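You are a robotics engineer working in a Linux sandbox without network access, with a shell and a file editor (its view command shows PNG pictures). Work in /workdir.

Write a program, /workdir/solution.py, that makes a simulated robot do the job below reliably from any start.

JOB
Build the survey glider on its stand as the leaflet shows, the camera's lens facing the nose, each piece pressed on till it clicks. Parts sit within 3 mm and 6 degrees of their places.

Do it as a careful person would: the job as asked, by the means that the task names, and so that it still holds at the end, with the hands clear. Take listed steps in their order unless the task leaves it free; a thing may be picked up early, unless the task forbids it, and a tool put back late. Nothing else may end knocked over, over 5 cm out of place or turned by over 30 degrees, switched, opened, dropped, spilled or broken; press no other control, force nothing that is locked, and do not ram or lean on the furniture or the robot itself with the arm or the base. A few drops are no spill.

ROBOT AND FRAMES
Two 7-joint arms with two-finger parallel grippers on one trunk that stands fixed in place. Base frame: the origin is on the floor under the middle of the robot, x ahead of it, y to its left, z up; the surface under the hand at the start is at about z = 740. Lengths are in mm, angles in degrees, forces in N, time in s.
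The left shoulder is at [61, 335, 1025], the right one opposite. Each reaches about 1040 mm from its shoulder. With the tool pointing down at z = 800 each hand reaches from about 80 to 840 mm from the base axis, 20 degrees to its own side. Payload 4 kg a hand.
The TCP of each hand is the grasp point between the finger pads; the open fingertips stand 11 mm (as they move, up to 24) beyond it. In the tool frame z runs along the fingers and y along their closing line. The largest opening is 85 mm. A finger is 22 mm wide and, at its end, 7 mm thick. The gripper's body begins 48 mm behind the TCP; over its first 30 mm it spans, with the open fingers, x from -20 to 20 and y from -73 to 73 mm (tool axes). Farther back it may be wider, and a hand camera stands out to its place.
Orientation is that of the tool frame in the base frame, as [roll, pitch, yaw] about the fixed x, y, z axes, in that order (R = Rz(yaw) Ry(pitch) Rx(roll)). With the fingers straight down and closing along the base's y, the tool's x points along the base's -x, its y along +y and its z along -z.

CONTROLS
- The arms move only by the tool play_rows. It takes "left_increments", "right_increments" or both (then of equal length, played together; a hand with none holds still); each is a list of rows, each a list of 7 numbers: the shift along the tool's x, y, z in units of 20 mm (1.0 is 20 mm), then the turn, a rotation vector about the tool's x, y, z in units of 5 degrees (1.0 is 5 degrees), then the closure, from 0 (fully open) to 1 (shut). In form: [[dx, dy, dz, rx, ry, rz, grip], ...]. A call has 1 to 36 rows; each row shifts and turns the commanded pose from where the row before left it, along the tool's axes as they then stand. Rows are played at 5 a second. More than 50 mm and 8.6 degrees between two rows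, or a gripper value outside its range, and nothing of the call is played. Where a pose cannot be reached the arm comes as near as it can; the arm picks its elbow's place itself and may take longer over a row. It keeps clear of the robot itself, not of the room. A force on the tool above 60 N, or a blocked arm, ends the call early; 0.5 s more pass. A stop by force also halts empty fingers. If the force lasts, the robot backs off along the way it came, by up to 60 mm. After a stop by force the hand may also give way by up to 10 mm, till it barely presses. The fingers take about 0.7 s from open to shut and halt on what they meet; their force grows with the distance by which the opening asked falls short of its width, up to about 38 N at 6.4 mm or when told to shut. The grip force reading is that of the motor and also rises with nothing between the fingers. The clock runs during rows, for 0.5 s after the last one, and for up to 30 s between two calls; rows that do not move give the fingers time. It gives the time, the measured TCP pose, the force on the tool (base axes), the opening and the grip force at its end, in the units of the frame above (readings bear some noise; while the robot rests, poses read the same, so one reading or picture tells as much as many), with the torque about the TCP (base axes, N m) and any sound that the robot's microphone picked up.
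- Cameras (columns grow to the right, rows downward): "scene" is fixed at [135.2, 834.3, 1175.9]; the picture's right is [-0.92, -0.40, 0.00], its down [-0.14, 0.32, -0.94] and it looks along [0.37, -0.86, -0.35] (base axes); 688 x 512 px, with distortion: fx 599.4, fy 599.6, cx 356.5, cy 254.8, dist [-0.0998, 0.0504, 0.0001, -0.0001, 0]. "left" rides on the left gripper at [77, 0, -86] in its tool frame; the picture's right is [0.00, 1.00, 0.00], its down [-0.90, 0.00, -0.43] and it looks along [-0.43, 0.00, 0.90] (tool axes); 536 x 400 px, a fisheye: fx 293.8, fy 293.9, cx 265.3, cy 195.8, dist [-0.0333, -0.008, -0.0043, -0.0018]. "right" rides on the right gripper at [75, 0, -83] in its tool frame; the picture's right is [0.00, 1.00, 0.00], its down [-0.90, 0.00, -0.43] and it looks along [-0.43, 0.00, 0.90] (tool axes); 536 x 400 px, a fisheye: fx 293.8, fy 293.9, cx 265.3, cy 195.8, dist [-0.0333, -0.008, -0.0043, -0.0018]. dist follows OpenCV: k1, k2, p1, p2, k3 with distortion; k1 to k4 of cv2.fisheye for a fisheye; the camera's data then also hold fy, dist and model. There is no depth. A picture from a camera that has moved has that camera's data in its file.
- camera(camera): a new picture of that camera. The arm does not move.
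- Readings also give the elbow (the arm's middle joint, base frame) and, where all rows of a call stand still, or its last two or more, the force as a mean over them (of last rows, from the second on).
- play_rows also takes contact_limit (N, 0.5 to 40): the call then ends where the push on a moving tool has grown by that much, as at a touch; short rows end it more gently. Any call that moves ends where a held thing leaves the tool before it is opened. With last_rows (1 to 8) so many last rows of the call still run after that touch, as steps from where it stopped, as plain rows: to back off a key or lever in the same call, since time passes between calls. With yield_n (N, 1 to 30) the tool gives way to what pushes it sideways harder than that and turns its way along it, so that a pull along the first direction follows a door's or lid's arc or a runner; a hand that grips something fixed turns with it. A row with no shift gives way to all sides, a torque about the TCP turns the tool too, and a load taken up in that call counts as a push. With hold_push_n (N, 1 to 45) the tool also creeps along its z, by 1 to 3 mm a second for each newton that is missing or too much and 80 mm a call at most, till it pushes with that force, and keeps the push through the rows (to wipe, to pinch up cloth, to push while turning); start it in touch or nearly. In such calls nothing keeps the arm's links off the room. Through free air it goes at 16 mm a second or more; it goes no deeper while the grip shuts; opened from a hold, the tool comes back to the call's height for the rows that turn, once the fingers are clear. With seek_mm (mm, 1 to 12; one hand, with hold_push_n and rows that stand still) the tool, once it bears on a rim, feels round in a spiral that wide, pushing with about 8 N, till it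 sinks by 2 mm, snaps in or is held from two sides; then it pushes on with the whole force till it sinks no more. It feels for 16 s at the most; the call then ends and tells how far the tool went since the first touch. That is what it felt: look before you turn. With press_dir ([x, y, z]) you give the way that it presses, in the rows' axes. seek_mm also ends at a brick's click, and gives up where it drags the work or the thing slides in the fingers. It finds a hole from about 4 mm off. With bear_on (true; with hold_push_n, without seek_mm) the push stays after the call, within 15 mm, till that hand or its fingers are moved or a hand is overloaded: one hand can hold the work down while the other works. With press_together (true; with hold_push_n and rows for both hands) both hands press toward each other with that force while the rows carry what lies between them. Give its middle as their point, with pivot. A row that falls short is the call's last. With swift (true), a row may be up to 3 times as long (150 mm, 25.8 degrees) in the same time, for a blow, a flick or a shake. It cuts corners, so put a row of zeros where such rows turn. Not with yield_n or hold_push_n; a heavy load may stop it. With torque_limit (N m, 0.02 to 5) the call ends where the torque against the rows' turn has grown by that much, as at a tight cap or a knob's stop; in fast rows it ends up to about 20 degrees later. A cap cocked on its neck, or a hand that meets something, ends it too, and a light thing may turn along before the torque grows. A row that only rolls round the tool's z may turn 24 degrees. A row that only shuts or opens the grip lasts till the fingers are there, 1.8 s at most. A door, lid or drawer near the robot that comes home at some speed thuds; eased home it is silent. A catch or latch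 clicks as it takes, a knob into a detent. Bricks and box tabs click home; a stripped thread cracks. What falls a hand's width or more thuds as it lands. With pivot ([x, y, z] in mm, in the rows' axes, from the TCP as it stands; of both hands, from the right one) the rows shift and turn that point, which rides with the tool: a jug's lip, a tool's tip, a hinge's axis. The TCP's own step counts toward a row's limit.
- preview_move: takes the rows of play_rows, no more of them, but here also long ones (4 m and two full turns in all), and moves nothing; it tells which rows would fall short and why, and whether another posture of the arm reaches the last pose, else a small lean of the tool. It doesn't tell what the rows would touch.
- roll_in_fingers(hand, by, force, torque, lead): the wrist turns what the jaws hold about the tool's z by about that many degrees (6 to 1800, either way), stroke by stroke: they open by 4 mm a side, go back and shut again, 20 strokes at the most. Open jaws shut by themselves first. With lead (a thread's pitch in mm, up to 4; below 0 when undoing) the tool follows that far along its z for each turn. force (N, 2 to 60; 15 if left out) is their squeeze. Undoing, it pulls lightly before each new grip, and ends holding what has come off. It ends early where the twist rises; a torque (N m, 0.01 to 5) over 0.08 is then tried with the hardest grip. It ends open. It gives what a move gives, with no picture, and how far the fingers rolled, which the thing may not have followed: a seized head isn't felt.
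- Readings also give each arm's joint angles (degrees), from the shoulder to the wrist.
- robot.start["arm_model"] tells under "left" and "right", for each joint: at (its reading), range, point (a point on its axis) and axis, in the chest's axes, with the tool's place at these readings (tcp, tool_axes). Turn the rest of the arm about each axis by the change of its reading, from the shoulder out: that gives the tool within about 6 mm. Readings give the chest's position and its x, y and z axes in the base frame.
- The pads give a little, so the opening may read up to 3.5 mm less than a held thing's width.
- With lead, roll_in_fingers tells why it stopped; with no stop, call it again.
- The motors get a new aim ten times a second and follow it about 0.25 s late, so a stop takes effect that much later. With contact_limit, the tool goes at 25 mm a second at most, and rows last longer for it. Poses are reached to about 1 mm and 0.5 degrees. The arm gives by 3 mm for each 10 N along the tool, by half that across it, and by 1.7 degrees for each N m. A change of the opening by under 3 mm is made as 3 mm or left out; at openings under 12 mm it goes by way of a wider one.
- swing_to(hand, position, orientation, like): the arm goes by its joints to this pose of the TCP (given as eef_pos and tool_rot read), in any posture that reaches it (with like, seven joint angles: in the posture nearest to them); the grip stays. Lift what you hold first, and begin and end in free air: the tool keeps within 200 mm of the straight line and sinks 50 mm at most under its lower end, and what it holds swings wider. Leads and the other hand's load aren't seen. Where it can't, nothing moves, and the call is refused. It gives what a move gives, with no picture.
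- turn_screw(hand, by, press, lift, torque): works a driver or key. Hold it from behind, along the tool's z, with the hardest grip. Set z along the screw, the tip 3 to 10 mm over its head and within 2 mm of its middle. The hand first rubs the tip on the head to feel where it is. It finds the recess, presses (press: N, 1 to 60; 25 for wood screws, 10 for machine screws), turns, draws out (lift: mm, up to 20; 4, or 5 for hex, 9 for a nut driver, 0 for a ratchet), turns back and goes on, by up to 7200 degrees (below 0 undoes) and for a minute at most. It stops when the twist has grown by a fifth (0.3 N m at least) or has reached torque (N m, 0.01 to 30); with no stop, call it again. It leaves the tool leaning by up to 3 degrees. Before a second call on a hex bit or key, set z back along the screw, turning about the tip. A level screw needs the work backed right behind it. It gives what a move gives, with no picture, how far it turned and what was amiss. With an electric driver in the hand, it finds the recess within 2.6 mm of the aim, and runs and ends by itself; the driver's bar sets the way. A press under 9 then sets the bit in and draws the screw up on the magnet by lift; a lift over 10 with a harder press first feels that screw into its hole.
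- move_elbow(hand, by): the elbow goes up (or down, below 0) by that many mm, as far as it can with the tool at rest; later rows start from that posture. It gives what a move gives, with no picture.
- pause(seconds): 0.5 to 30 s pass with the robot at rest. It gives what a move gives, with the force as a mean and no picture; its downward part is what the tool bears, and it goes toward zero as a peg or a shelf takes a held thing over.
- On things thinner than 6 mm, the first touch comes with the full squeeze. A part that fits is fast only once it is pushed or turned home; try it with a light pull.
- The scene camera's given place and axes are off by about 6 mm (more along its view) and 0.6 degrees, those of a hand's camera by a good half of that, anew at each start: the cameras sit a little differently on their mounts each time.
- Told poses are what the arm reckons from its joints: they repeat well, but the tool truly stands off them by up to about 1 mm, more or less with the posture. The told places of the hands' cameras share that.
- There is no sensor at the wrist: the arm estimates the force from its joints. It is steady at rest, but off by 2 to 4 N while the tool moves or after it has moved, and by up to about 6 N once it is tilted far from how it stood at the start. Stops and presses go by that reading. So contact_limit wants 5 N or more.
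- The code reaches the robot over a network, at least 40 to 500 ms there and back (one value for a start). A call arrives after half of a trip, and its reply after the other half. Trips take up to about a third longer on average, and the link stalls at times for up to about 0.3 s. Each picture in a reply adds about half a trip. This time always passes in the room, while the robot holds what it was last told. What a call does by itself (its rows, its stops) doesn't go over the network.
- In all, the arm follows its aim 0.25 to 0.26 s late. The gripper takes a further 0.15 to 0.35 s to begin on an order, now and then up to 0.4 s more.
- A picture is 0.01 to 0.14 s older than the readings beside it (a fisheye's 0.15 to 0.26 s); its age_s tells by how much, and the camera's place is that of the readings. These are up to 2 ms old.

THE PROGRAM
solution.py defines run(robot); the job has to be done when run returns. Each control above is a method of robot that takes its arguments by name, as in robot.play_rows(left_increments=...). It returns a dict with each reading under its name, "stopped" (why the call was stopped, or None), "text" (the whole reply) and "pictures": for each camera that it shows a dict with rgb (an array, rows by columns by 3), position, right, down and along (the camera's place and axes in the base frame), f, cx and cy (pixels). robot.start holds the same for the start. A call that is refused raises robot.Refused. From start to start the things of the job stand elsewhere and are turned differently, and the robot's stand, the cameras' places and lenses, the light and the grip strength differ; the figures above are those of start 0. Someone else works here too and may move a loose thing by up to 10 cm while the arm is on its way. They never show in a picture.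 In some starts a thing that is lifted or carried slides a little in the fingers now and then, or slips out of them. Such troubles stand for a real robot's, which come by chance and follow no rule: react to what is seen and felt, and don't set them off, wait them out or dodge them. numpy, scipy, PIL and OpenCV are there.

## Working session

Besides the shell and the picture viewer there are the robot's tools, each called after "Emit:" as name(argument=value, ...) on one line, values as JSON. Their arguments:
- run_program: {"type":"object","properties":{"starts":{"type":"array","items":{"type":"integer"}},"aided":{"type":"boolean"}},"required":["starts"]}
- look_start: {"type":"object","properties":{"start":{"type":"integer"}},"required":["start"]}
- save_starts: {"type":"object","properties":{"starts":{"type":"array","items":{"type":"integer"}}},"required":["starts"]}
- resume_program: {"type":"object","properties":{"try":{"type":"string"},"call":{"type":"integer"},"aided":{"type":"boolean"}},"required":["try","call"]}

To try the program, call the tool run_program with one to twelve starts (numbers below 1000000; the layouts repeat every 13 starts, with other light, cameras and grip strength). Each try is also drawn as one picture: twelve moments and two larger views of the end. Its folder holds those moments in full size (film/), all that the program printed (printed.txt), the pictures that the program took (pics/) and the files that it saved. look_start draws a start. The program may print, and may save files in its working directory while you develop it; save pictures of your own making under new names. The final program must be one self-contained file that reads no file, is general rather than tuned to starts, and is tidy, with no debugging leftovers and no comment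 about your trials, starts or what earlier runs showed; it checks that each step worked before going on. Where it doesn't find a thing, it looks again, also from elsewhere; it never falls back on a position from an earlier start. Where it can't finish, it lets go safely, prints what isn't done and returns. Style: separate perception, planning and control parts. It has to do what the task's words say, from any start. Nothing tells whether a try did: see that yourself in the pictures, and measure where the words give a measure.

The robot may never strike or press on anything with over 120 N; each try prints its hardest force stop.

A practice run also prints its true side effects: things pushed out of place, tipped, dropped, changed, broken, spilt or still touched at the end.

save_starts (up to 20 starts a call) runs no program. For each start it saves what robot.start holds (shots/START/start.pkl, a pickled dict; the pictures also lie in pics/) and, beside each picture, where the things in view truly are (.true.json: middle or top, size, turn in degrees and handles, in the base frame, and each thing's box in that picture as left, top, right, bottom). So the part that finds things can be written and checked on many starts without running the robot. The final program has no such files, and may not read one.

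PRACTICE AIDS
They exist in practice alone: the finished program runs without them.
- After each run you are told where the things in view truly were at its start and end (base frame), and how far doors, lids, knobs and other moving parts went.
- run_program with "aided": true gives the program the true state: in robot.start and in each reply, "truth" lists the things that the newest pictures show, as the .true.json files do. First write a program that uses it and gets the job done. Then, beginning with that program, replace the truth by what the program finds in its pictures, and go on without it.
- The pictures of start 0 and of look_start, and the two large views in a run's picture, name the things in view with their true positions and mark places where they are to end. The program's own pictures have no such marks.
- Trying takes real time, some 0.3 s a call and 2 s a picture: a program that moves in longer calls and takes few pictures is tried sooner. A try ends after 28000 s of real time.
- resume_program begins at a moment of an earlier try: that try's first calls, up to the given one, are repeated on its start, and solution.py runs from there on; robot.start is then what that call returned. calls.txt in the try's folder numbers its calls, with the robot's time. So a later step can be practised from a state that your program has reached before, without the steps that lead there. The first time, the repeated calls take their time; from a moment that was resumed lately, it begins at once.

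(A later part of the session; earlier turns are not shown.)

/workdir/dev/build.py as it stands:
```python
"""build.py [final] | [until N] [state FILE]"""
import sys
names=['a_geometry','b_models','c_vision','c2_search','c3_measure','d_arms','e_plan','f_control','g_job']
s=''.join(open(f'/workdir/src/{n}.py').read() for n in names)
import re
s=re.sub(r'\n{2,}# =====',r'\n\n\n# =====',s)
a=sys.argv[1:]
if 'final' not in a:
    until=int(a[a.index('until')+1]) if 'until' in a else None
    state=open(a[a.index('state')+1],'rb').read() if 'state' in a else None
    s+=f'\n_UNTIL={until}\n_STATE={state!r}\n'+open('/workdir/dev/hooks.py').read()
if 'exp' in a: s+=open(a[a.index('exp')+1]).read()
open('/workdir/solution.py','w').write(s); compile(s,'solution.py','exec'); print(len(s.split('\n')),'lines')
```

```bash
cd /workdir && cat src/g_job.py
```

```text
# ======================================================================================================
# The job
# ======================================================================================================

SURVEY_STATIONS = [(560, 340), (450, 220), (570, 100), (440, -10)]
MOST_ASKEW = 1.7  # How far the play on its pins may shift a seated piece's middle.


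class GiveUp(Exception):
    """The job can't be finished."""


class Mover:
    """Takes the hands through the scene."""

    def __init__(self, robot):
        self.rig = Rig(robot)
        self.eyes, self.scene = Eyes(self.rig), Scene(self.rig)

    def holds(self, hand):
        return bool(self.scene.hold) and self.scene.hold.hand == hand

    def go(self, hand, goal, step=40.0, **options):
        """One straight move, which has to arrive, and with the held piece."""
        arrived = self.rig.move(hand, goal, step, **options)
        if self.scene.hold and self.rig.opening(self.scene.hold.hand) < 1.5:
            raise Slip("the fingers are empty")
        if not arrived:
            raise Mishap(f"the {hand} hand did not get where it should")

    @contextlib.contextmanager
    def attempt(self, hand, tool):
        """Notes a setback at this pose if what it encloses fails, other than by a slip."""
        try:
            yield
        except Mishap as mishap:
            self.scene.setbacks += [] if isinstance(mishap, Slip) else [(hand, tool)]
            raise

    def route(self, hand, goal, opening=0.0):
        """The legs of a clear way to a pose that the arm can follow, or None."""
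        self.rig.lift_elbow(hand)
        ways = routes(self.scene, hand, goal, max(self.rig.opening(hand), opening))
        return next((legs for legs in ways if self.rig.can_go(hand, legs)), None)

    def travel(self, hand, goal, opening=0.0, legs=None):
        """Goes to a pose by a clear way, and brings empty fingers to an opening."""
        rig, scene, widest = self.rig, self.scene, gripper(max(self.rig.opening(hand), opening))
        with self.attempt(hand, goal):
            legs = legs or self.route(hand, goal, opening)
            for which in (other(hand), hand):
                if not legs and not self.parked(which) and (which == hand or not self.holds(which)):
                    self.park(which)
                    legs = self.route(hand, goal, opening)
            if not legs:
                raise Mishap(f"there is no clear way for the {hand} hand")
            for leg, roll in legs:
                if opening and gap(widest, rig.tool(hand), scene.obstacles() + scene.hand(other(hand))) > 8:
                    rig.order_opening(hand, opening)
                self.go(hand, leg, 20 if self.holds(hand) else 40, roll=roll)
                rig.lift_elbow(hand)
        if opening and abs(rig.opening(hand) - opening) > 4:
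            rig.set_opening(hand, opening)

    def parked(self, hand):
        return apart(self.rig.tool(hand), home(hand))[0] < 15

    def park(self, hand):
        """Takes a hand home, and its arm back to the easy posture."""
        rig = self.rig
        if not self.parked(hand):
            legs = self.route(hand, home(hand)) or next(routes(self.scene, hand, home(hand), rig.opening(hand)), [])
            for leg, roll in legs:
                if not rig.move(hand, leg, roll=roll):
                    break
                rig.lift_elbow(hand)
            self.rise(hand, 1030)
        if not self.parked(hand) or np.abs(rig.joints(hand) - posture(hand, home(hand)).joints).max() > 45:
            rig.swing(hand, home(hand))
        if not self.parked(hand):
            raise Mishap(f"the {hand} hand can't get home")

    def rise(self, hand, height):
        tool = self.rig.tool(hand)
        if tool[2, 3] < height - 5:
            self.rig.move(hand, shift(Z * (height - tool[2, 3])) @ tool)


class Finder(Mover):
    """Finds out where things are, and keeps track of them."""

    def __init__(self, robot):
        super().__init__(robot)
        self.false_finds, self.last_sighting, self.searched = [], np.zeros(3), False

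    def lose(self, piece, last_place):
        piece.place, self.last_sighting, self.searched = None, last_place[:3, 3], False

    def survey(self):
        """Brings the hands home, calibrates the cameras and finds the board, the leaflet and the kit."""
        rig, eyes, scene = self.rig, self.eyes, self.scene
        views = {hand: [eyes.view(hand, rig.reading["pictures"][hand])] for hand in SIDE}
        for hand in SIDE:
            self.rise(hand, 1070)
        for hand in ("right", "left", "right"):
            if not self.parked(hand) and not rig.swing(hand, home(hand)):
                rig.move(hand, home(hand))
        for aside in (0, 70):
            for hand in SIDE:
                for x, y in SURVEY_STATIONS:
                    rig.move(hand, pose(home(hand)[:3, :3], (x - aside, (y + aside) * SIDE[hand], 1040 + aside / 2)))
                    views[hand].append(eyes.view(hand))
                rig.move(hand, home(hand))
            scene.board = eyes.calibrate(views)
            if scene.board is not None:
                scene.leaflet = find_leaflet(views["left"] + views["right"], scene.board)
                self.identify(views["left"] + views["right"], POSSIBLE)
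                return
        raise GiveUp("the board is nowhere to be seen")

    def identify(self, views, least):
        """Looks for the stand and the pieces, where these are missing, in some views; least is the belief needed.

        Gives the spots at which a piece may lie, but with less than that belief.
        """
        scene, spots = self.scene, []
        if scene.base is None:
            for _, _, place in discover([STAND], views, scene.things(), scene.board):
                bodies = [glider_body(scene.built, place @ twin) for twin in STAND.twins]
                for body in bodies:
                    fit([body], best_views(views, body.shape, body.place), scene.surroundings())
                best = max(bodies, key=lambda body: body.evidence)
                scene.base = best.place if best.support > least - 0.07 else None
        for _, group in itertools.groupby(scene.missing(), lambda piece: piece.kind.colour):
            wanted = [piece.kind for piece in group]
            for trust, kind, place in discover(wanted, views, scene.things() + self.false_finds, scene.board):
                if trust >= least:
                    scene.locate(next(piece for piece in scene.missing() if piece.kind is kind), place)
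                else:
                    spots.append(apply(place, kind.shape.centre))
        return spots

    def look_from(self, stations):
        """The views from those of some (hand, pose) that an empty hand can get to."""
        views = []
        for hand, tool in stations:
            self.park(other(hand))
            if not self.holds(hand) and (legs := self.route(hand, tool, FULL_OPENING)):
                self.travel(hand, tool, FULL_OPENING, legs)
                views.append(self.eyes.view(hand))
        return views

    def search(self):
        """Looks for what is missing from more and more places, first near where it was last seen.

        A spot at which it may lie is looked at from near by.
        """
        scene, views, inspected, self.searched = self.scene, [], [], True
        for stations, least in zip(search_rounds(scene.board, self.last_sighting), (LIKELY, POSSIBLE)):
            for station in stations:
                views += self.look_from([station])
                for spot in self.identify(views[-5:], SURE) if len(views) > 1 else ():
                    if all(np.linalg.norm(spot - earlier) > 40 for earlier in inspected):
                        inspected.append(spot)
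                        near = self.look_from(close_stations(spot))
                        self.identify(near, SURE)
                        views += near
                if station is stations[-1]:
                    self.identify(views, least)
                if scene.base is not None and not scene.missing():
                    return
        if self.false_finds:
            self.false_finds = []
            self.identify(views, POSSIBLE)

    def track(self, target, views):
        """Measures a lying piece and its neighbours again. Raises a Mishap if one of them is no longer there."""
        scene, expected = self.scene, target.place
        near = [piece for piece in scene.lying()
                if gap(piece.kind.shape, piece.place, [(target.kind.shape, expected)], 60) < 60]
        for piece in sorted(near, key=lambda piece: piece is not target):
            things = scene.things(but=[piece])
            body = (lying_body(piece.kind, piece.place, views, scene.board, things) if piece is target
                    else remeasure(piece.kind, piece.place, views, things))
            support = min(body.support, support_in(body, views[-1]) + 0.1)
            if (support > fair_support(piece.kind, body.place, things) and body.seen > 30 if piece is target
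                    else support > 0.8 and body.seen > 60):
                scene.locate(piece, brought_to_rest(piece.kind, body, views[-1], scene.board, things))
            elif piece is target or support < 0.25 and body.seen > 150:
                self.lose(piece, piece.place)
                self.identify(views[-1:], LIKELY)
                if piece.place is None:
                    self.false_finds += [(piece.kind.shape, expected)] if piece is target and support < 0.35 else []
                    raise Mishap(f"the {piece.kind.name} is no longer where it was seen")

    def sight_glider(self, views, in_the_way):
        """Measures the glider in a view from each hand, and with it how far the second arm disagrees with the first."""
        scene = self.scene
        glider = glider_body(scene.built, scene.base)
        fit([glider], views, scene.surroundings() + [in_the_way], (12, 6, 3, 2), [(views[1:], OTHER_ARM_SLACK)])
        scene.base = glider.place if glider.support > 0.25 else None
        if scene.base is None:
            raise Mishap("the stand is no longer where it was seen")

    def sight_held(self, *hands, with_glider=False):
        """Measures the held piece, and the glider if asked, with these hands' cameras.

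        Gives the piece's pose as the first of these hands has to take it, since the arms don't quite agree.
        """
        scene, hold, views = self.scene, self.scene.hold, [self.eyes.view(hand) for hand in hands]
        kind, own = hold.piece.kind, views[hands.index(hold.hand)]
        if with_glider:
            self.sight_glider(views, (kind.shape, own.tool @ hold.inside))
        body, inside = held_body(kind, hold.inside, own, views, scene.things(), [] if with_glider else views[1:])
        mix_up = mix_up_of(kind, body, scene.things()) if len(views) > 1 and not hold.passed else None
        if mix_up is not None:
            hold.inside = inside @ mix_up
            raise Mishap(f"the {kind.name} is held another way round than was thought")
        if body.support <= 0.3:
            hold.doubtful = True
            raise Mishap(f"the {kind.name} doesn't sit in the fingers as it should")
        hold.inside = inside
        return body.place

    def sight_seated(self, step, seat, hand):
        """The pose in the beam's frame of a piece that has been let go on its seat, or None if it isn't there."""
        scene, views = self.scene, [self.eyes.view(hand), self.eyes.view(other(hand))]
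        self.sight_glider(views, (step.kind.shape, scene.base @ seat))
        body = seated_body(step, scene.base @ seat, views, scene.things())
        there = body.support > 0.4 and min(support_in(body, view) for view in views) > 0.23
        return inverse(scene.base) @ body.place if there else None


@dataclass
class Placing:
    """A piece that has been brought to its seat, and is not yet known to sit there; heard counts the sounds before."""
    hold: Hold
    seat: np.ndarray
    heard: int


class Builder(Finder):
    """Builds the glider."""

    def __init__(self, robot):
        super().__init__(robot)
        self.moved_aside, self.placing = [], None

    def build(self):
        self.survey()
        while self.scene.to_do:
            self.carry_out(self.scene.to_do[0])

    def carry_out(self, step):
        """Does whatever brings a step nearer, in the scene as it is, till its piece is seated."""
        scene, mishaps = self.scene, 0
        for _ in range(40):
            try:
                self.advance(step)
            except Mishap as mishap:
                print(f"{step.name}: {mishap}")
                mishaps += 1
                self.recover(mishap, start_afresh=mishaps % 3 == 0)
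            if step not in scene.to_do:
                return print(f"{step.name}: done")
            if mishaps > 9:
                break
        raise GiveUp(f"{step.name}: too many tries")

    def advance(self, step):
        scene, hold, planner = self.scene, self.scene.hold, StepPlanner(self.scene, step)
        if scene.base is None:
            self.search()
        if scene.base is None:
            raise GiveUp("the stand is nowhere to be seen")
        if not hold:
            return self.confirm(step) if self.placing else self.fetch(step)
        self.placing = None
        use = hold.grip.use if hold.piece.kind is step.kind and not hold.doubtful else SHIFTING
        if use == PRESSING and (seating := planner.seating(hold.hand, hold.inside, hold.grip.width)):
            return self.seat(step, seating.seat)
        near = self.rig.tool(hold.hand)[:3, 3]
        if use != SHIFTING and (meeting := planner.meeting(hold.hand, hold.inside, hold.grip.width, near)):
            return self.hand_over(meeting)
        return self.put_down()

    def recover(self, mishap, start_afresh):
        """Takes the empty hands home.

        To start afresh, a held piece is taken there too and then put down, and one that was let go without a click
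        is looked for anew.
        """
        scene = self.scene
        if scene.hold and isinstance(mishap, Slip):
            self.lose(scene.hold.piece, self.rig.tool(scene.hold.hand))
            scene.hold = None
        if scene.hold and start_afresh:
            scene.hold.doubtful = True
        elif self.placing and start_afresh and not self.clicked():
            self.lose(self.placing.hold.piece, self.rig.tool(self.placing.hold.hand))
            self.placing = None
        for hand in sorted(SIDE, key=self.holds):
            if start_afresh or not self.holds(hand):
                with contextlib.suppress(Mishap):
                    self.park(hand)

    def fetch(self, step):
        """Picks up a piece for a step, or first moves aside one that is or would be in the way."""
        scene, planner = self.scene, StepPlanner(self.scene, step)
        needed = all(piece.place is None for piece in scene.loose if piece.kind is step.kind)
        if scene.missing() and (needed or not self.searched):
            self.search()
        wanted = [piece for piece in scene.lying() if piece.kind is step.kind]
        if not wanted:
            raise GiveUp(f"the {step.kind.name} is nowhere to be seen")
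        movable = [piece for piece in scene.lying() if piece not in self.moved_aside]
        aside = overshadowed(scene, step, [piece for piece in movable if piece not in wanted])
        fallen = [piece for piece in wanted if gap(piece.kind.shape, piece.place, scene.glider()) < 3]
        plan = None if aside else planner.pick(fallen) or planner.pick(wanted)
        if not aside and (not plan or plan.cost > NUDGING_COST):
            aside = blocking(scene, wanted, movable)
        if aside:
            self.take(plan_pick(scene, [aside]))
            if scene.hold:
                self.moved_aside.append(aside)
                self.put_down()
        elif plan:
            self.take(plan, planner.sequel)
        else:
            for piece in wanted:
                self.false_finds.append((piece.kind.shape, piece.place))
                self.lose(piece, piece.place)
            raise Mishap(f"the fingers can't get at the {step.kind.name}")

    def take(self, plan, sequel=None):
        """Looks at a lying piece from near by, grips it and lifts it; or leaves it, if it lies worse than thought."""
        scene, rig, hand, piece = self.scene, self.rig, plan.hand, plan.piece
        whole_cost, own_cost, views = plan.cost, approach(scene, hand, piece, plan.grasp).cost, []
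        self.park(other(hand))
        self.travel(hand, lookout(scene, hand, plan), FULL_OPENING)
        for _ in range(3):
            views = views[-1:] + [self.eyes.view(hand)]
            self.track(piece, views)
            plan = approach(scene, hand, piece, plan.grasp)
            if not plan or plan.cost > own_cost + 1:
                if not (plan := plan_pick(scene, [piece], [hand], whole_cost + 4, sequel)):
                    return
                own_cost = approach(scene, hand, piece, plan.grasp).cost
            if len(views) > 1 and on_line(rig.tool(hand), plan.tool) and abs(rig.opening(hand) - plan.opening) < 4:
                break
            self.travel(hand, backed_off(plan.tool, plan.opening, scene.things()), plan.opening)
        self.close_on(hand, piece.kind, plan.tool, plan.grasp.grip.width)
        scene.hold = Hold(hand, piece, gripped(plan.grasp, inverse(rig.tool(hand)) @ piece.place), plan.grasp.grip)
        piece.place, self.false_finds = None, []
        self.go(hand, way_out(scene, hand), 15)
        self.sight_held(hand)

    def close_on(self, hand, kind, tool, width):
        """Goes in gently and grips. Backs out again if the fingers meet something, or don't find that width."""
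        rig, start, opening = self.rig, self.rig.tool(hand), self.rig.opening(hand)
        if rig.move(hand, tool, 12, contact_limit=10):
            with contextlib.suppress(Slip):
                rig.set_opening(hand, 0)
                if 0.94 * width < rig.opening(hand) < width + 4:
                    return
            rig.set_opening(hand, opening)
        rig.move(hand, start, 15)
        self.scene.setbacks.append((hand, tool))
        raise Mishap(f"the fingers did not get hold of the {kind.name}")

    def let_go(self, hand, width, things):
        """Opens the fingers a little, and draws them back till they are clear of these things."""
        self.rig.set_opening(hand, width + 11)
        self.go(hand, backed_off(self.rig.tool(hand), width + 11, things), 20)

    def hand_over(self, meeting):
        """Holds the piece out, and has the other hand take it."""
        scene, rig, hold, grasp = self.scene, self.rig, self.scene.hold, meeting.grasp
        giver, taker, kind, opening = hold.hand, other(hold.hand), hold.piece.kind, grasp.grip.width + 14
        self.travel(giver, meeting.place @ inverse(hold.inside))
        place = rig.tool(giver) @ hold.inside
        for _ in range(3):
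            self.travel(taker, backed_off(place @ grasp.tool, opening, scene.hand(giver)), opening)
            place = self.sight_held(taker, giver)
            if on_line(rig.tool(taker), place @ grasp.tool):
                break
        if min(gap(gripper(o), grasp.tool, [(gripper(hold.grip.width), inverse(hold.inside))])
               for o in (grasp.grip.width, opening)) < 1:
            raise Mishap(f"the {kind.name} has shifted in the fingers")
        self.close_on(taker, kind, place @ grasp.tool, grasp.grip.width)
        scene.hold = Hold(taker, hold.piece, gripped(grasp, inverse(rig.tool(taker)) @ place), grasp.grip, True)
        self.let_go(giver, hold.grip.width, scene.hand(taker))
        self.sight_held(taker, giver)

    def put_down(self):
        """Lays the held piece on a free spot of the board."""
        scene, rig, hold = self.scene, self.rig, self.scene.hold
        self.park(other(hold.hand))
        spot = plan_put_down(scene, 30, 12) or plan_put_down(scene, 15, 5)
        if not spot:
            raise GiveUp(f"there is no room to put the {hold.piece.kind.name} down")
        tool = spot.place @ inverse(hold.inside)
        tool = shift(Z * max(0, -gap(gripper(hold.grip.width), tool, [(GROUND, scene.board)]))) @ tool
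        self.travel(hold.hand, shift(Z * (40 if hold.doubtful else 20)) @ tool)
        rig.move(hold.hand, shift(-Z) @ tool, 6, contact_limit=6)
        hold.piece.place, scene.hold = spot.place, None
        self.let_go(hold.hand, hold.grip.width, scene.things())

    def seat(self, step, seat):
        """Brings the held piece to its seat, presses it on and lets go."""
        scene, rig, hold = self.scene, self.rig, self.scene.hold
        free, above = other(hold.hand), self.over(seat, step.stroke + 18)
        if SIDE[free] * (rig.tool(free) - above)[1, 3] < 40:
            self.park(free)
        self.travel(hold.hand, above)
        self.placing = Placing(hold, seat, len(rig.sounds))
        self.watch(free, apply(scene.base @ seat, Z * (step.stroke + 5)))
        with self.attempt(hold.hand, self.over(seat, 0)):
            self.insert(step, seat)
        self.release()

    def release(self):
        scene, hold = self.scene, self.scene.hold
        place, scene.hold = self.rig.tool(hold.hand) @ hold.inside, None
        self.let_go(hold.hand, hold.grip.width, scene.things() + [(hold.piece.kind.shape, place)])

    def clicked(self):
        """Whether the piece that is being placed has snapped on, and has not popped off again."""
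        return self.rig.sounds[self.placing.heard:][-1:] == ["snap"]

    def confirm(self, step):
        """Makes sure that a piece which has been let go has clicked and sits where it should; else presses it again."""
        scene, rig, hold, seat = self.scene, self.rig, self.placing.hold, self.placing.seat
        hand, grasp, holds_fast = hold.hand, nearest_grasp(hold).tool, False
        if self.parked(hand):
            self.travel(hand, shift(Z * (step.stroke + 50)) @ scene.base @ seat @ grasp, hold.grip.width + 11)
            self.watch(other(hand), apply(scene.base @ seat, Z * 20))
        for presses in range(5):
            place = self.sight_seated(step, seat, hand)
            if place is None or np.linalg.norm((place - seat)[:2, 3]) > 6 or apart(place, seat)[1] > 20:
                self.placing = None
                self.lose(hold.piece, scene.base @ seat)
                raise Mishap(f"the {step.kind.name} is not on its seat")
            error = offset(seat, place)
            askew = np.linalg.norm((offset(seat, place, step.kind.shape.centre) - error)[:2])
            in_place = np.linalg.norm(error[:2]) < 4.5 and error[2] < 2.5 and np.linalg.norm(error[3:]) < 5
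            if in_place and (askew <= MOST_ASKEW or presses > 1) and (self.clicked() or holds_fast):
                self.placing = None
                return scene.mark_done(step, hold.piece, seat)
            if presses < 4:
                place = scene.base @ pose(seat[:3, :3], place[:3, 3])
                self.close_on(hand, step.kind, place @ grasp, hold.grip.width)
                scene.hold = replace(hold, inside=inverse(rig.tool(hand)) @ place)
                if in_place and askew > MOST_ASKEW:
                    rig.move(hand, turn(-Z * error[5], place[:3, 3]) @ rig.aim[hand])
                if presses == 3 and not self.clicked():
                    holds_fast = self.try_pull(step, seat, error[2])
                rig.push_down(hand, max(error[2], 0))
                self.release()
        raise Mishap(f"the {step.kind.name} does not go home")

    def try_pull(self, step, seat, height):
        """Pulls lightly at a piece that has not clicked. A loose one may be the wrong way round, and is taken off."""
        rig, hold = self.rig, self.scene.hold
        start = rig.tool(hold.hand)
        rig.move(hold.hand, shift(Z * 12) @ start, 3, contact_limit=10 if height < 2.5 else 22)
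        if self.height_over(seat) < height + 4:
            return rig.move(hold.hand, start, 3)
        hold.doubtful = True
        self.go(hold.hand, self.over(seat, step.stroke + 15), 6)
        raise Mishap(f"the {step.kind.name} does not click")

    def over(self, seat, height):
        """The tool's pose that has the held piece at a height over its seat."""
        return self.scene.base @ shift(Z * height) @ seat @ inverse(self.scene.hold.inside)

    def watch(self, hand, point):
        """Brings the free hand to where its camera sees a point from the side; if it can't, it looks on from home."""
        other_eye = apply(self.rig.tool(other(hand)), self.eyes.mount[other(hand)][:3, 3])
        for _ in range(2):
            for _ in range(4):
                tool = next(viewpoints(self.scene, hand, self.eyes.mount[hand], point, other_eye), home(hand))
                if legs := self.route(hand, tool, FULL_OPENING):
                    return self.travel(hand, tool, FULL_OPENING, legs)
                self.scene.setbacks.append((hand, tool))
            self.park(hand)

    def insert(self, step, seat):
        """Lines the held piece up and presses, till it has gone on."""
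        rig, hand = self.rig, self.scene.hold.hand
        for seek in (3, 5, 7):
            for height in (9, 4):
                self.height_over(seat)
                self.go(hand, self.over(shift(Y * step.aside) @ seat, step.stroke + height), 6)
            rig.feel_in(hand, seek)
            if self.clicked():
                return
            if (height := self.height_over(seat)) < step.stroke - 5:
                return self.push_home(step, seat, height)
            self.go(hand, shift(Z * 16) @ rig.tool(hand), 8)
        raise Mishap(f"the {step.kind.name} does not go on")

    def push_home(self, step, seat, height):
        """Eases a piece that has gone on without a click, sets it straight and pushes again."""
        hand = self.scene.hold.hand
        for aside in (2 * step.aside, 3 * step.aside):
            self.rig.move(hand, self.over(shift(Y * aside * (height > 3)) @ seat, height + 2), 4)
            self.rig.push_down(hand, height + 2)
            if self.clicked() or (height := self.height_over(seat)) < 3:
                return

    def height_over(self, seat):
        """Measures the held piece and the glider with both cameras; gives the piece's height over its seat."""
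        hand = self.scene.hold.hand
        place = self.sight_held(hand, other(hand), with_glider=True)
        return (inverse(self.scene.base) @ place - seat)[2, 3]

    def withdraw(self):
        """Puts down what is still held, and takes the hands clear."""
        if self.scene.hold and self.scene.base is not None:
            with contextlib.suppress(Mishap, GiveUp):
                self.put_down()
        for hand in SIDE if self.scene.leaflet is not None else ():
            with contextlib.suppress(Mishap):
                self.park(hand)


def run(robot):
    builder = Builder(robot)
    try:
        builder.build()
    except (GiveUp, Mishap) as reason:
        print(f"Stopping: {reason}.")
    builder.withdraw()
    left = [step.name for step in builder.scene.to_do]
    print("Not done: " + ", ".join(left) + "." if left else "The glider is built.")
```

```bash
cd /workdir && (timeout 250 python3 dev/foot2.py 023_start0 83.7 113.1 485 40 2>&1 | tail -15) & cd /workdir && (timeout 250 python3 dev/foot2.py 023_start0 276.0 299.2 489 41 2>&1 | tail -15); wait
```

```text
4
views :
       patch 234 [450.  59. 757.] 3.0s => b0.74 s0.77 n229 e97 [483.9, 45.7, 842.1] [-0.17  0.17  0.97] c0.37/p0.60/z0.40 [1.0, 1.0, 0.75, 1.0]
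[(0.74, [483.9, 45.7, 842.1])] 3s
4
views :
     * patch 5596 [472.  46. 757.] 3.4s => b0.80 s0.80 n2350 e1429 [477.7, 42.2, 802.1] [0.23 0.17 0.96] c0.67/p0.86/z0.00 [0.8, 0.81, 0.83, 0.76]
[(0.8, [477.7, 42.2, 802.1])] 4s
```

```bash
cd /workdir && python3 dev/build.py final && cp solution.py dev/backups/solution_final_0610.py && tail -15 solution.py
```

```text
2596 lines
                self.put_down()
        for hand in SIDE if self.scene.leaflet is not None else ():
            with contextlib.suppress(Mishap):
                self.park(hand)


def run(robot):
    builder = Builder(robot)
    try:
        builder.build()
    except (GiveUp, Mishap) as reason:
        print(f"Stopping: {reason}.")
    builder.withdraw()
    left = [step.name for step in builder.scene.to_do]
    print("Not done: " + ", ".join(left) + "." if left else "The glider is built.")
```

Emit:
run_program(starts=[59,60,62,63,64,65])

```text
start 59: the program ran to its end; ended at 1199 s after 623 calls; force stops 0; side effects: none; picture: runs/034_start59/film.png
truly, at the start (base frame, mm): glider stand middle [374.0, -30.0, 783.0], turned 89.0 degrees; fuselage beam middle [429.0, 55.0, 759.0], turned 83.0 degrees; long jumbo pin middle [279.0, -120.0, 756.0], turned 91.0 degrees; long jumbo pin middle [364.0, -266.0, 756.0], turned 169.0 degrees; long jumbo pin middle [360.0, -378.0, 756.0], turned -131.0 degrees; long jumbo pin middle [260.0, -257.0, 756.0], turned -177.0 degrees; short jumbo pin middle [328.0, -333.0, 756.0], turned 84.0 degrees; short jumbo pin middle [451.0, -384.0, 756.0], turned 172.0 degrees; green-tipped wing middle [493.0, 196.0, 762.0], turned -88.0 degrees; red-tipped wing middle [456.0, -227.0, 762.0], turned -115.0 degrees; wing clamp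 middle [289.0, 280.0, 759.0], turned -92.0 degrees; tailplane middle [294.0, -432.0, 759.0], turned -6.0 degrees; tail fin middle [404.0, 218.0, 756.0], turned -69.0 degrees; canopy middle [310.0, 120.0, 764.0], turned -78.0 degrees; camera pod middle [373.0, 167.0, 764.0], turned 30.0 degrees; glider leaflet middle [668.0, -117.0, 873.0], turned -89.0 degrees
truly, at the end (base frame, mm): glider stand middle [374.0, -31.0, 783.0], turned 89.0 degrees; fuselage beam middle [363.0, -31.0, 809.0], turned -91.0 degrees; long jumbo pin middle [354.0, -31.0, 828.0], turned 80.0 degrees; long jumbo pin middle [334.0, -30.0, 829.0], turned 103.0 degrees; long jumbo pin middle [434.0, -32.0, 829.0], turned 79.0 degrees; long jumbo pin middle [454.0, -32.0, 829.0], turned -170.0 degrees; green-tipped wing middle [345.0, 60.0, 832.0], turned -90.0 degrees; red-tipped wing middle [347.0, -121.0, 832.0], turned -88.0 degrees; wing clamp middle [344.0, -30.0, 848.0], turned -90.0 degrees; tailplane middle [446.0, -32.0, 828.0], turned -91.0 degrees; tail fin middle [449.0, -32.0, 873.0], turned -92.0 degrees; canopy middle [294.0, -30.0, 833.0], turned -88.0 degrees; camera pod middle [390.0, -31.0, 834.0], turned -91.0 degrees; duster middle [581.0, 464.0, 758.0], its own corners [[675.0, 516.0, 745.0], [672.0, 429.0, 750.0], [490.0, 457.0, 741.0], [543.0, 550.0, 741.0]], 25% lying open; teal t-shirt middle [593.0, -561.0, 772.0], its own corners (two of the hem, then the upper outer ends) [[514.0, -565.0, 741.0], [586.0, -557.0, 741.0], [642.0, -659.0, 741.0], [538.0, -484.0, 741.0]], the middle of its top edge [677.0, -583.0, 745.0], 21% lying open; glider leaflet middle [668.0, -117.0, 873.0], turned -89.0 degrees
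beam on the stand: done
long pin in hole 3: done
long pin in hole 4: done
long pin in hole 8: done
long pin in hole 9: done
short pin in hole 1: the piece has slipped out of the fingers
short pin in hole 1: done
short pin in hole 6: done
green-tipped wing: done
red-tipped wing: done
wing clamp: done
tailplane: done
fin: done
canopy: done
camera pod: done
The glider is built.

start 60: the program ran to its end; ended at 753 s after 343 calls; force stops 0; side effects: gl pin6 on the floor; picture: runs/034_start60/film.png
truly, at the start (base frame, mm): glider stand middle [467.0, -21.0, 783.0], turned -108.0 degrees; fuselage beam middle [490.0, 82.0, 759.0], turned -90.0 degrees; long jumbo pin middle [388.0, -140.0, 779.0], turned -90.0 degrees; long jumbo pin middle [435.0, -322.0, 756.0], turned 149.0 degrees; long jumbo pin middle [456.0, -169.0, 756.0], turned -163.0 degrees; long jumbo pin middle [503.0, -340.0, 756.0], turned -123.0 degrees; short jumbo pin middle [461.0, -364.0, 756.0], turned -105.0 degrees; short jumbo pin middle [360.0, -320.0, 756.0], turned -177.0 degrees; green-tipped wing middle [593.0, 246.0, 762.0], turned -88.0 degrees; red-tipped wing middle [598.0, -210.0, 762.0], turned -92.0 degrees; wing clamp middle [475.0, 247.0, 759.0], turned -116.0 degrees; tailplane middle [520.0, -215.0, 759.0], turned -87.0 degrees; tail fin middle [386.0, 195.0, 756.0], turned 47.0 degrees; canopy middle [406.0, 336.0, 760.0], turned -156.0 degrees; camera pod middle [444.0, 190.0, 764.0], turned -27.0 degrees; glider board middle [500.0, -10.0, 750.0], turned -90.0 degrees
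truly, at the end (base frame, mm): glider stand middle [467.0, -21.0, 783.0], turned -108.0 degrees; fuselage beam middle [477.0, -24.0, 809.0], turned 72.0 degrees; long jumbo pin middle [505.0, -33.0, 828.0], turned -91.0 degrees; long jumbo pin middle [410.0, -2.0, 828.0], turned 174.0 degrees; long jumbo pin middle [391.0, 4.0, 828.0], turned -97.0 degrees; long jumbo pin middle [486.0, -27.0, 828.0], turned -119.0 degrees; short jumbo pin middle [543.0, -46.0, 818.0], turned 152.0 degrees; green-tipped wing middle [593.0, 246.0, 762.0], turned -88.0 degrees; red-tipped wing middle [598.0, -210.0, 762.0], turned -92.0 degrees; wing clamp middle [475.0, 247.0, 759.0], turned -116.0 degrees; tailplane middle [521.0, -215.0, 759.0], turned -87.0 degrees; tail fin middle [386.0, 195.0, 756.0], turned 47.0 degrees; canopy middle [406.0, 336.0, 760.0], turned -156.0 degrees; camera pod middle [444.0, 190.0, 764.0], turned -27.0 degrees; teal t-shirt middle [693.0, -510.0, 772.0], its own corners (two of the hem, then the upper outer ends) [[614.0, -515.0, 741.0], [686.0, -506.0, 741.0], [743.0, -609.0, 741.0], [638.0, -434.0, 741.0]], the middle of its top edge [777.0, -533.0, 745.0], 21% lying open; duster middle [681.0, 514.0, 758.0], its own corners [[775.0, 566.0, 745.0], [772.0, 479.0, 750.0], [589.0, 508.0, 741.0], [642.0, 600.0, 741.0]], 25% lying open
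beam on the stand: done
long pin in hole 3: done
long pin in hole 4: done
long pin in hole 8: done
long pin in hole 9: done
short pin in hole 1: done
short pin in hole 6: the piece has slipped out of the fingers
Stopping: the short pin is nowhere to be seen.
Not done: short pin in hole 6, green-tipped wing, red-tipped wing, wing clamp, tailplane, fin, canopy, camera pod.

start 62: the program ran to its end; ended at 1209 s after 748 calls; force stops 0; side effects: none; picture: runs/034_start62/film.png
truly, at the start (base frame, mm): glider stand middle [408.0, -60.0, 783.0], turned -90.0 degrees; fuselage beam middle [334.0, 71.0, 759.0], turned -111.0 degrees; long jumbo pin middle [263.0, -68.0, 756.0], turned -27.0 degrees; long jumbo pin middle [410.0, -381.0, 756.0], turned 30.0 degrees; long jumbo pin middle [336.0, -438.0, 756.0], turned 177.0 degrees; long jumbo pin middle [299.0, -458.0, 753.0], turned -44.0 degrees; short jumbo pin middle [323.0, -341.0, 756.0], turned -16.0 degrees; short jumbo pin middle [351.0, -254.0, 756.0], turned 70.0 degrees; green-tipped wing middle [493.0, 196.0, 762.0], turned -88.0 degrees; red-tipped wing middle [498.0, -261.0, 762.0], turned -92.0 degrees; wing clamp middle [307.0, 264.0, 759.0], turned -85.0 degrees; tailplane middle [420.0, -265.0, 759.0], turned -87.0 degrees; tail fin middle [365.0, 318.0, 756.0], turned -172.0 degrees; canopy middle [424.0, 301.0, 760.0], turned -33.0 degrees; camera pod middle [390.0, 160.0, 764.0], turned 88.0 degrees; glider board middle [400.0, -60.0, 750.0], turned -90.0 degrees
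truly, at the end (base frame, mm): glider stand middle [408.0, -60.0, 783.0], turned -90.0 degrees; fuselage beam middle [398.0, -60.0, 809.0], turned -90.0 degrees; long jumbo pin middle [368.0, -60.0, 829.0], turned -77.0 degrees; long jumbo pin middle [388.0, -60.0, 829.0], turned 101.0 degrees; long jumbo pin middle [468.0, -60.0, 828.0], turned -167.0 degrees; long jumbo pin middle [488.0, -60.0, 828.0], turned 56.0 degrees; green-tipped wing middle [378.0, 30.0, 832.0], turned -90.0 degrees; red-tipped wing middle [379.0, -151.0, 832.0], turned -90.0 degrees; wing clamp middle [378.0, -60.0, 848.0], turned 88.0 degrees; tailplane middle [480.0, -60.0, 828.0], turned -90.0 degrees; tail fin middle [483.0, -60.0, 873.0], turned -91.0 degrees; canopy middle [328.0, -60.0, 833.0], turned -89.0 degrees; camera pod middle [424.0, -60.0, 834.0], turned -90.0 degrees; duster middle [581.0, 464.0, 758.0], its own corners [[675.0, 516.0, 745.0], [672.0, 429.0, 750.0], [490.0, 457.0, 741.0], [543.0, 550.0, 741.0]], 25% lying open; teal t-shirt middle [593.0, -561.0, 772.0], its own corners (two of the hem, then the upper outer ends) [[514.0, -565.0, 741.0], [586.0, -557.0, 741.0], [642.0, -659.0, 741.0], [538.0, -484.0, 741.0]], the middle of its top edge [677.0, -583.0, 745.0], 21% lying open; glider leaflet middle [683.0, -76.0, 873.0], turned -94.0 degrees
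beam on the stand: done
long pin in hole 3: done
long pin in hole 4: done
long pin in hole 8: done
long pin in hole 9: the long pin is no longer where it was seen
long pin in hole 9: done
short pin in hole 1: done
short pin in hole 6: the short pin is no longer where it was seen
short pin in hole 6: done
green-tipped wing: done
red-tipped wing: done
wing clamp: done
tailplane: done
fin: done
canopy: done
camera pod: done
The glider is built.

start 63: the program ran to its end; ended at 899 s after 570 calls; force stops 0; side effects: none; picture: runs/034_start63/film.png
truly, at the start (base frame, mm): glider stand middle [458.0, -60.0, 783.0], turned -90.0 degrees; fuselage beam middle [440.0, 32.0, 759.0], turned -90.0 degrees; long jumbo pin middle [314.0, -161.0, 756.0], turned 77.0 degrees; long jumbo pin middle [491.0, -245.0, 756.0], turned 60.0 degrees; long jumbo pin middle [407.0, -237.0, 756.0], turned -58.0 degrees; long jumbo pin middle [335.0, -423.0, 756.0], turned -59.0 degrees; short jumbo pin middle [445.0, -216.0, 756.0], turned 14.0 degrees; short jumbo pin middle [364.0, -274.0, 756.0], turned 12.0 degrees; green-tipped wing middle [524.0, 163.0, 762.0], turned -93.0 degrees; red-tipped wing middle [548.0, -260.0, 762.0], turned -92.0 degrees; wing clamp middle [343.0, 128.0, 759.0], turned 120.0 degrees; tailplane middle [425.0, -381.0, 759.0], turned -45.0 degrees; tail fin middle [346.0, 312.0, 756.0], turned -164.0 degrees; canopy middle [458.0, 300.0, 760.0], turned 71.0 degrees; camera pod middle [422.0, 224.0, 764.0], turned 48.0 degrees; glider board middle [450.0, -60.0, 750.0], turned -90.0 degrees
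truly, at the end (base frame, mm): glider stand middle [458.0, -59.0, 783.0], turned -90.0 degrees; fuselage beam middle [448.0, -59.0, 809.0], turned -90.0 degrees; long jumbo pin middle [438.0, -60.0, 828.0], turned -102.0 degrees; long jumbo pin middle [538.0, -59.0, 828.0], turned -79.0 degrees; long jumbo pin middle [418.0, -59.0, 828.0], turned 100.0 degrees; long jumbo pin middle [518.0, -59.0, 829.0], turned 170.0 degrees; green-tipped wing middle [431.0, 31.0, 832.0], turned -91.0 degrees; red-tipped wing middle [428.0, -150.0, 832.0], turned -91.0 degrees; wing clamp middle [428.0, -59.0, 848.0], turned -92.0 degrees; tailplane middle [531.0, -59.0, 828.0], turned -91.0 degrees; tail fin middle [534.0, -59.0, 873.0], turned -90.0 degrees; canopy middle [378.0, -59.0, 833.0], turned -91.0 degrees; camera pod middle [474.0, -59.0, 834.0], turned -92.0 degrees; duster middle [631.0, 464.0, 758.0], its own corners [[725.0, 516.0, 745.0], [722.0, 429.0, 750.0], [539.0, 458.0, 741.0], [592.0, 550.0, 741.0]], 25% lying open; teal t-shirt middle [643.0, -560.0, 772.0], its own corners (two of the hem, then the upper outer ends) [[564.0, -565.0, 741.0], [636.0, -556.0, 741.0], [693.0, -659.0, 741.0], [588.0, -484.0, 741.0]], the middle of its top edge [727.0, -583.0, 745.0], 21% lying open; glider leaflet middle [742.0, -176.0, 873.0], turned -97.0 degrees
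beam on the stand: done
long pin in hole 3: done
long pin in hole 4: done
long pin in hole 8: done
long pin in hole 9: done
short pin in hole 1: done
short pin in hole 6: done
green-tipped wing: done
red-tipped wing: done
wing clamp: done
tailplane: done
fin: done
canopy: done
camera pod: done
The glider is built.

start 64: the program ran to its end; ended at 1382 s after 669 calls; force stops 0; side effects: none; picture: runs/034_start64/film.png
truly, at the start (base frame, mm): glider stand middle [458.0, 40.0, 783.0], turned -90.0 degrees; fuselage beam middle [381.0, 144.0, 759.0], turned -85.0 degrees; long jumbo pin middle [306.0, -39.0, 755.0], turned -112.0 degrees; long jumbo pin middle [362.0, -343.0, 756.0], turned -96.0 degrees; long jumbo pin middle [414.0, -192.0, 756.0], turned 104.0 degrees; long jumbo pin middle [363.0, -170.0, 756.0], turned 4.0 degrees; short jumbo pin middle [399.0, -302.0, 756.0], turned -69.0 degrees; short jumbo pin middle [373.0, -210.0, 756.0], turned 61.0 degrees; green-tipped wing middle [543.0, 296.0, 762.0], turned -88.0 degrees; red-tipped wing middle [553.0, -144.0, 762.0], turned 87.0 degrees; wing clamp middle [334.0, 236.0, 759.0], turned 137.0 degrees; tailplane middle [470.0, -165.0, 759.0], turned -87.0 degrees; tail fin middle [457.0, 340.0, 756.0], turned -150.0 degrees; canopy middle [385.0, 350.0, 760.0], turned 3.0 degrees; camera pod middle [351.0, 296.0, 764.0], turned -14.0 degrees; teal t-shirt middle [643.0, -460.0, 772.0], its own corners (two of the hem, then the upper outer ends) [[564.0, -465.0, 741.0], [636.0, -456.0, 741.0], [693.0, -559.0, 741.0], [588.0, -384.0, 741.0]], the middle of its top edge [727.0, -483.0, 745.0], 21% lying open
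truly, at the end (base frame, mm): glider stand middle [458.0, 40.0, 783.0], turned -90.0 degrees; fuselage beam middle [448.0, 40.0, 809.0], turned -90.0 degrees; long jumbo pin middle [418.0, 40.0, 828.0], turned 169.0 degrees; long jumbo pin middle [438.0, 40.0, 828.0], turned -101.0 degrees; long jumbo pin middle [518.0, 40.0, 829.0], turned -77.0 degrees; long jumbo pin middle [538.0, 41.0, 829.0], turned -77.0 degrees; green-tipped wing middle [429.0, 131.0, 832.0], turned -90.0 degrees; red-tipped wing middle [430.0, -50.0, 832.0], turned -90.0 degrees; wing clamp middle [428.0, 40.0, 848.0], turned 92.0 degrees; tailplane middle [530.0, 41.0, 828.0], turned -90.0 degrees; tail fin middle [533.0, 41.0, 873.0], turned -87.0 degrees; canopy middle [378.0, 40.0, 833.0], turned -91.0 degrees; camera pod middle [474.0, 41.0, 834.0], turned -91.0 degrees; teal t-shirt middle [643.0, -460.0, 772.0], its own corners (two of the hem, then the upper outer ends) [[564.0, -465.0, 741.0], [636.0, -456.0, 741.0], [693.0, -559.0, 741.0], [588.0, -384.0, 741.0]], the middle of its top edge [727.0, -483.0, 745.0], 21% lying open; duster middle [631.0, 564.0, 758.0], its own corners [[724.0, 616.0, 745.0], [722.0, 529.0, 750.0], [539.0, 558.0, 741.0], [592.0, 650.0, 741.0]], 25% lying open; glider leaflet middle [728.0, 96.0, 873.0], turned -94.0 degrees
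beam on the stand: done
long pin in hole 3: done
long pin in hole 4: done
long pin in hole 8: done
long pin in hole 9: done
short pin in hole 1: done
short pin in hole 6: done
green-tipped wing: the green-tipped wing is no longer where it was seen
green-tipped wing: done
red-tipped wing: done
wing clamp: done
tailplane: done
fin: done
canopy: done
camera pod: done
The glider is built.

start 65: the program ran to its end; ended at 1113 s after 644 calls; force stops 0; side effects: none; picture: runs/034_start65/film.png
truly, at the start (base frame, mm): glider stand middle [508.0, 40.0, 783.0], turned -90.0 degrees; fuselage beam middle [490.0, 132.0, 759.0], turned -90.0 degrees; long jumbo pin middle [388.0, -65.0, 756.0], turned 111.0 degrees; long jumbo pin middle [404.0, -333.0, 756.0], turned 160.0 degrees; long jumbo pin middle [451.0, -174.0, 756.0], turned -54.0 degrees; long jumbo pin middle [354.0, -324.0, 755.0], turned 128.0 degrees; short jumbo pin middle [514.0, -150.0, 756.0], turned 44.0 degrees; short jumbo pin middle [422.0, -133.0, 756.0], turned -54.0 degrees; green-tipped wing middle [641.0, 349.0, 762.0], turned -167.0 degrees; red-tipped wing middle [598.0, -160.0, 762.0], turned -92.0 degrees; wing clamp middle [427.0, 317.0, 759.0], turned -159.0 degrees; tailplane middle [488.0, -276.0, 759.0], turned 54.0 degrees; tail fin middle [487.0, 317.0, 756.0], turned 61.0 degrees; canopy middle [549.0, 250.0, 760.0], turned -163.0 degrees; camera pod middle [468.0, 214.0, 764.0], turned 140.0 degrees; glider board middle [500.0, 40.0, 750.0], turned -90.0 degrees
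truly, at the end (base frame, mm): glider stand middle [508.0, 42.0, 783.0], turned -90.0 degrees; fuselage beam middle [498.0, 42.0, 809.0], turned -90.0 degrees; long jumbo pin middle [588.0, 41.0, 828.0], turned -78.0 degrees; long jumbo pin middle [568.0, 42.0, 829.0], turned -78.0 degrees; long jumbo pin middle [468.0, 42.0, 829.0], turned -98.0 degrees; long jumbo pin middle [488.0, 42.0, 829.0], turned 170.0 degrees; green-tipped wing middle [478.0, 133.0, 832.0], turned -89.0 degrees; red-tipped wing middle [481.0, -48.0, 832.0], turned -89.0 degrees; wing clamp middle [478.0, 42.0, 848.0], turned -89.0 degrees; tailplane middle [580.0, 41.0, 828.0], turned -89.0 degrees; tail fin middle [583.0, 41.0, 873.0], turned -91.0 degrees; canopy middle [428.0, 43.0, 833.0], turned 90.0 degrees; camera pod middle [524.0, 42.0, 834.0], turned -89.0 degrees; teal t-shirt middle [693.0, -460.0, 772.0], its own corners (two of the hem, then the upper outer ends) [[614.0, -465.0, 741.0], [686.0, -456.0, 741.0], [743.0, -559.0, 741.0], [638.0, -384.0, 741.0]], the middle of its top edge [777.0, -483.0, 745.0], 21% lying open; duster middle [681.0, 564.0, 758.0], its own corners [[774.0, 616.0, 745.0], [772.0, 529.0, 750.0], [589.0, 558.0, 741.0], [642.0, 650.0, 741.0]], 25% lying open
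beam on the stand: done
long pin in hole 3: done
long pin in hole 4: done
long pin in hole 8: done
long pin in hole 9: done
short pin in hole 1: done
short pin in hole 6: done
green-tipped wing: the piece has slipped out of the fingers
green-tipped wing: done
red-tipped wing: done
wing clamp: done
tailplane: done
fin: done
canopy: done
camera pod: done
The glider is built.
```

```bash
cd /workdir; cat dev/fin.py; grep -n "" runs/034_start60/calls.txt | sed -n 215,275p | cut -c1-230
```

```text
"""offline views of a run of the final build (no pickles): fin=Final('030_start56'); fin.view(n); fin.b"""
from views import *
def reading(tools,op=(85,85)):
    r={'t':0}
    for h,o in zip(SIDE,op):
        r[h+'_eef_pos']=tools[h][:3,3].tolist(); r[h+'_tool_rot']=Rotation.from_matrix(tools[h][:3,:3]).as_euler('xyz',degrees=True).tolist(); r[h+'_grip_width']=o
        p=posture(h,tools[h]); r[h+'_joint angles']=p.joints.tolist(); r[h+'_elbow']=p.elbow.tolist()
    return r
HOME={h:home(h) for h in SIDE}
class Final:
    def __init__(s,run):
        s.d=run_dir(run); s.start=int(s.d.split('start')[-1])
        fs=sorted(glob.glob(s.d+'/pics/*.json'),key=lambda f:int(os.path.basename(f).split('_')[0])); s.files=[f[:-5] for f in fs if not os.path.basename(f).startswith('000')]
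        cams=[l.split() for l in open(s.d+'/calls.txt') if 'camera' in l and l.split()[0].isdigit()]; s.calls=[int(c[0]) for c in cams]; s.times=[float(c[1]) for c in cams]
        cache=s.d+'/fin.pkl'
        if os.path.exists(cache): st=pickle.load(open(cache,'rb')); s.told=st['told']; s.b=builder(st); return
        s.told={}
        for h,i in (('left',0),('right',4)):
            x,y=SURVEY_STATIONS[0]; s.told[h]=inverse(pose(home(h)[:3,:3],(x,y*SIDE[h],1040)))@Eyes.camera(s.pic(i))
        st=dict(reading=reading(HOME),told=s.told,mount=dict(s.told),green=dict.fromkeys(SIDE,BOARD_GREEN),board=None,leaflet=None,base=None,done=0,loose=[]); s.b=b=builder(st)
        vs=[s.view(i) for i in range(8)]; sc=b.scene=Scene(b.rig); V={h:[v for v in vs if v.hand==h] for h in SIDE}
        sc.board=b.eyes.calibrate(V); sc.leaflet=find_leaflet(vs,sc.board); b.identify(vs,POSSIBLE)
        st.update(reading=reading(HOME),mount=b.eyes.mount,green=b.eyes.green,board=sc.board,leaflet=sc.leaflet,base=sc.base,loose=[(p.kind.name,p.place) for p in sc.loose]); pickle.dump(st,open(cache,'wb')); s.b=builder(st)
    def pic(s,i):
        p=json.load(open(s.files[i]+'.json')); p['rgb']=np.array(Image.open(s.files[i]+'.png').convert('RGB')); return p
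    def view(s,i,opening=85):
        p=s.pic(i); h=s.files[i].split('_')[-1]; old=s.b.rig.reading
        s.b.rig.reading=reading({**HOME,h:Eyes.camera(p)@inverse(s.told[h])},[opening if k==h else 85 for k in SIDE]); v=s.b.eyes.view(h,p); v.hand=h; v.t=s.times[i]; s.b.rig.reading=old; return v
    def between(s,t0,t1): return [s.view(i) for i,t in enumerate(s.times) if t0<=t<=t1]
    def stage(s,done,flip=False):
        sc=s.b.scene
        if flip: sc.base=sc.base@turn(Z*180)
        for q in STEPS[:done]: sc.built.append((q.kind,q.seat)); sc.to_do.remove(q); sc.loose.remove(next(p for p in sc.loose if p.kind is q.kind))
215:215 373.6 s camera
216:216 374.3 s preview_move
217:217 378.4 s play_rows
218:218 378.7 s preview_move
219:219 383.0 s play_rows
220:220 383.2 s camera
221:221 383.5 s camera
222:222 383.9 s preview_move
223:223 385.2 s play_rows
224:224 385.4 s camera
225:225 385.8 s camera
226:226 388.2 s play_rows
227:227 389.9 s play_rows
228:228 391.6 s play_rows
229:229 393.2 s play_rows
230:230 393.4 s camera
231:231 393.7 s camera
232:232 394.6 s preview_move
233:233 399.3 s play_rows
234:234 399.8 s preview_move
235:235 402.0 s play_rows
236:236 402.2 s camera
237:237 402.6 s camera
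238:238 404.7 s play_rows
239:239 405.0 s camera
240:240 405.3 s camera
241:241 407.2 s play_rows
242:242 412.2 s play_rows
243:243 413.2 s play_rows
244:244 414.9 s play_rows
245:245 416.4 s play_rows
246:246 416.6 s camera
247:247 417.0 s camera
248:248 418.6 s preview_move
249:249 420.1 s play_rows
250:250 423.6 s play_rows
251:251 426.6 s swing_to
252:252 426.8 s preview_move
253:253 429.7 s play_rows
254:254 430.0 s camera
255:255 430.6 s preview_move
256:256 432.1 s play_rows
257:257 432.4 s camera
258:258 434.9 s play_rows
259:259 436.7 s play_rows
260:260 438.2 s play_rows
261:261 438.4 s preview_move
262:262 444.2 s play_rows
263:263 444.5 s preview_move
264:264 446.6 s play_rows
265:265 446.8 s camera
266:266 447.2 s preview_move
267:267 449.1 s play_rows
268:268 449.3 s camera
269:269 450.6 s preview_move
270:270 453.1 s play_rows
271:271 453.3 s camera
272:272 454.9 s preview_move
273:273 456.8 s play_rows
274:274 457.1 s camera
275:275 470.2 s preview_move
```

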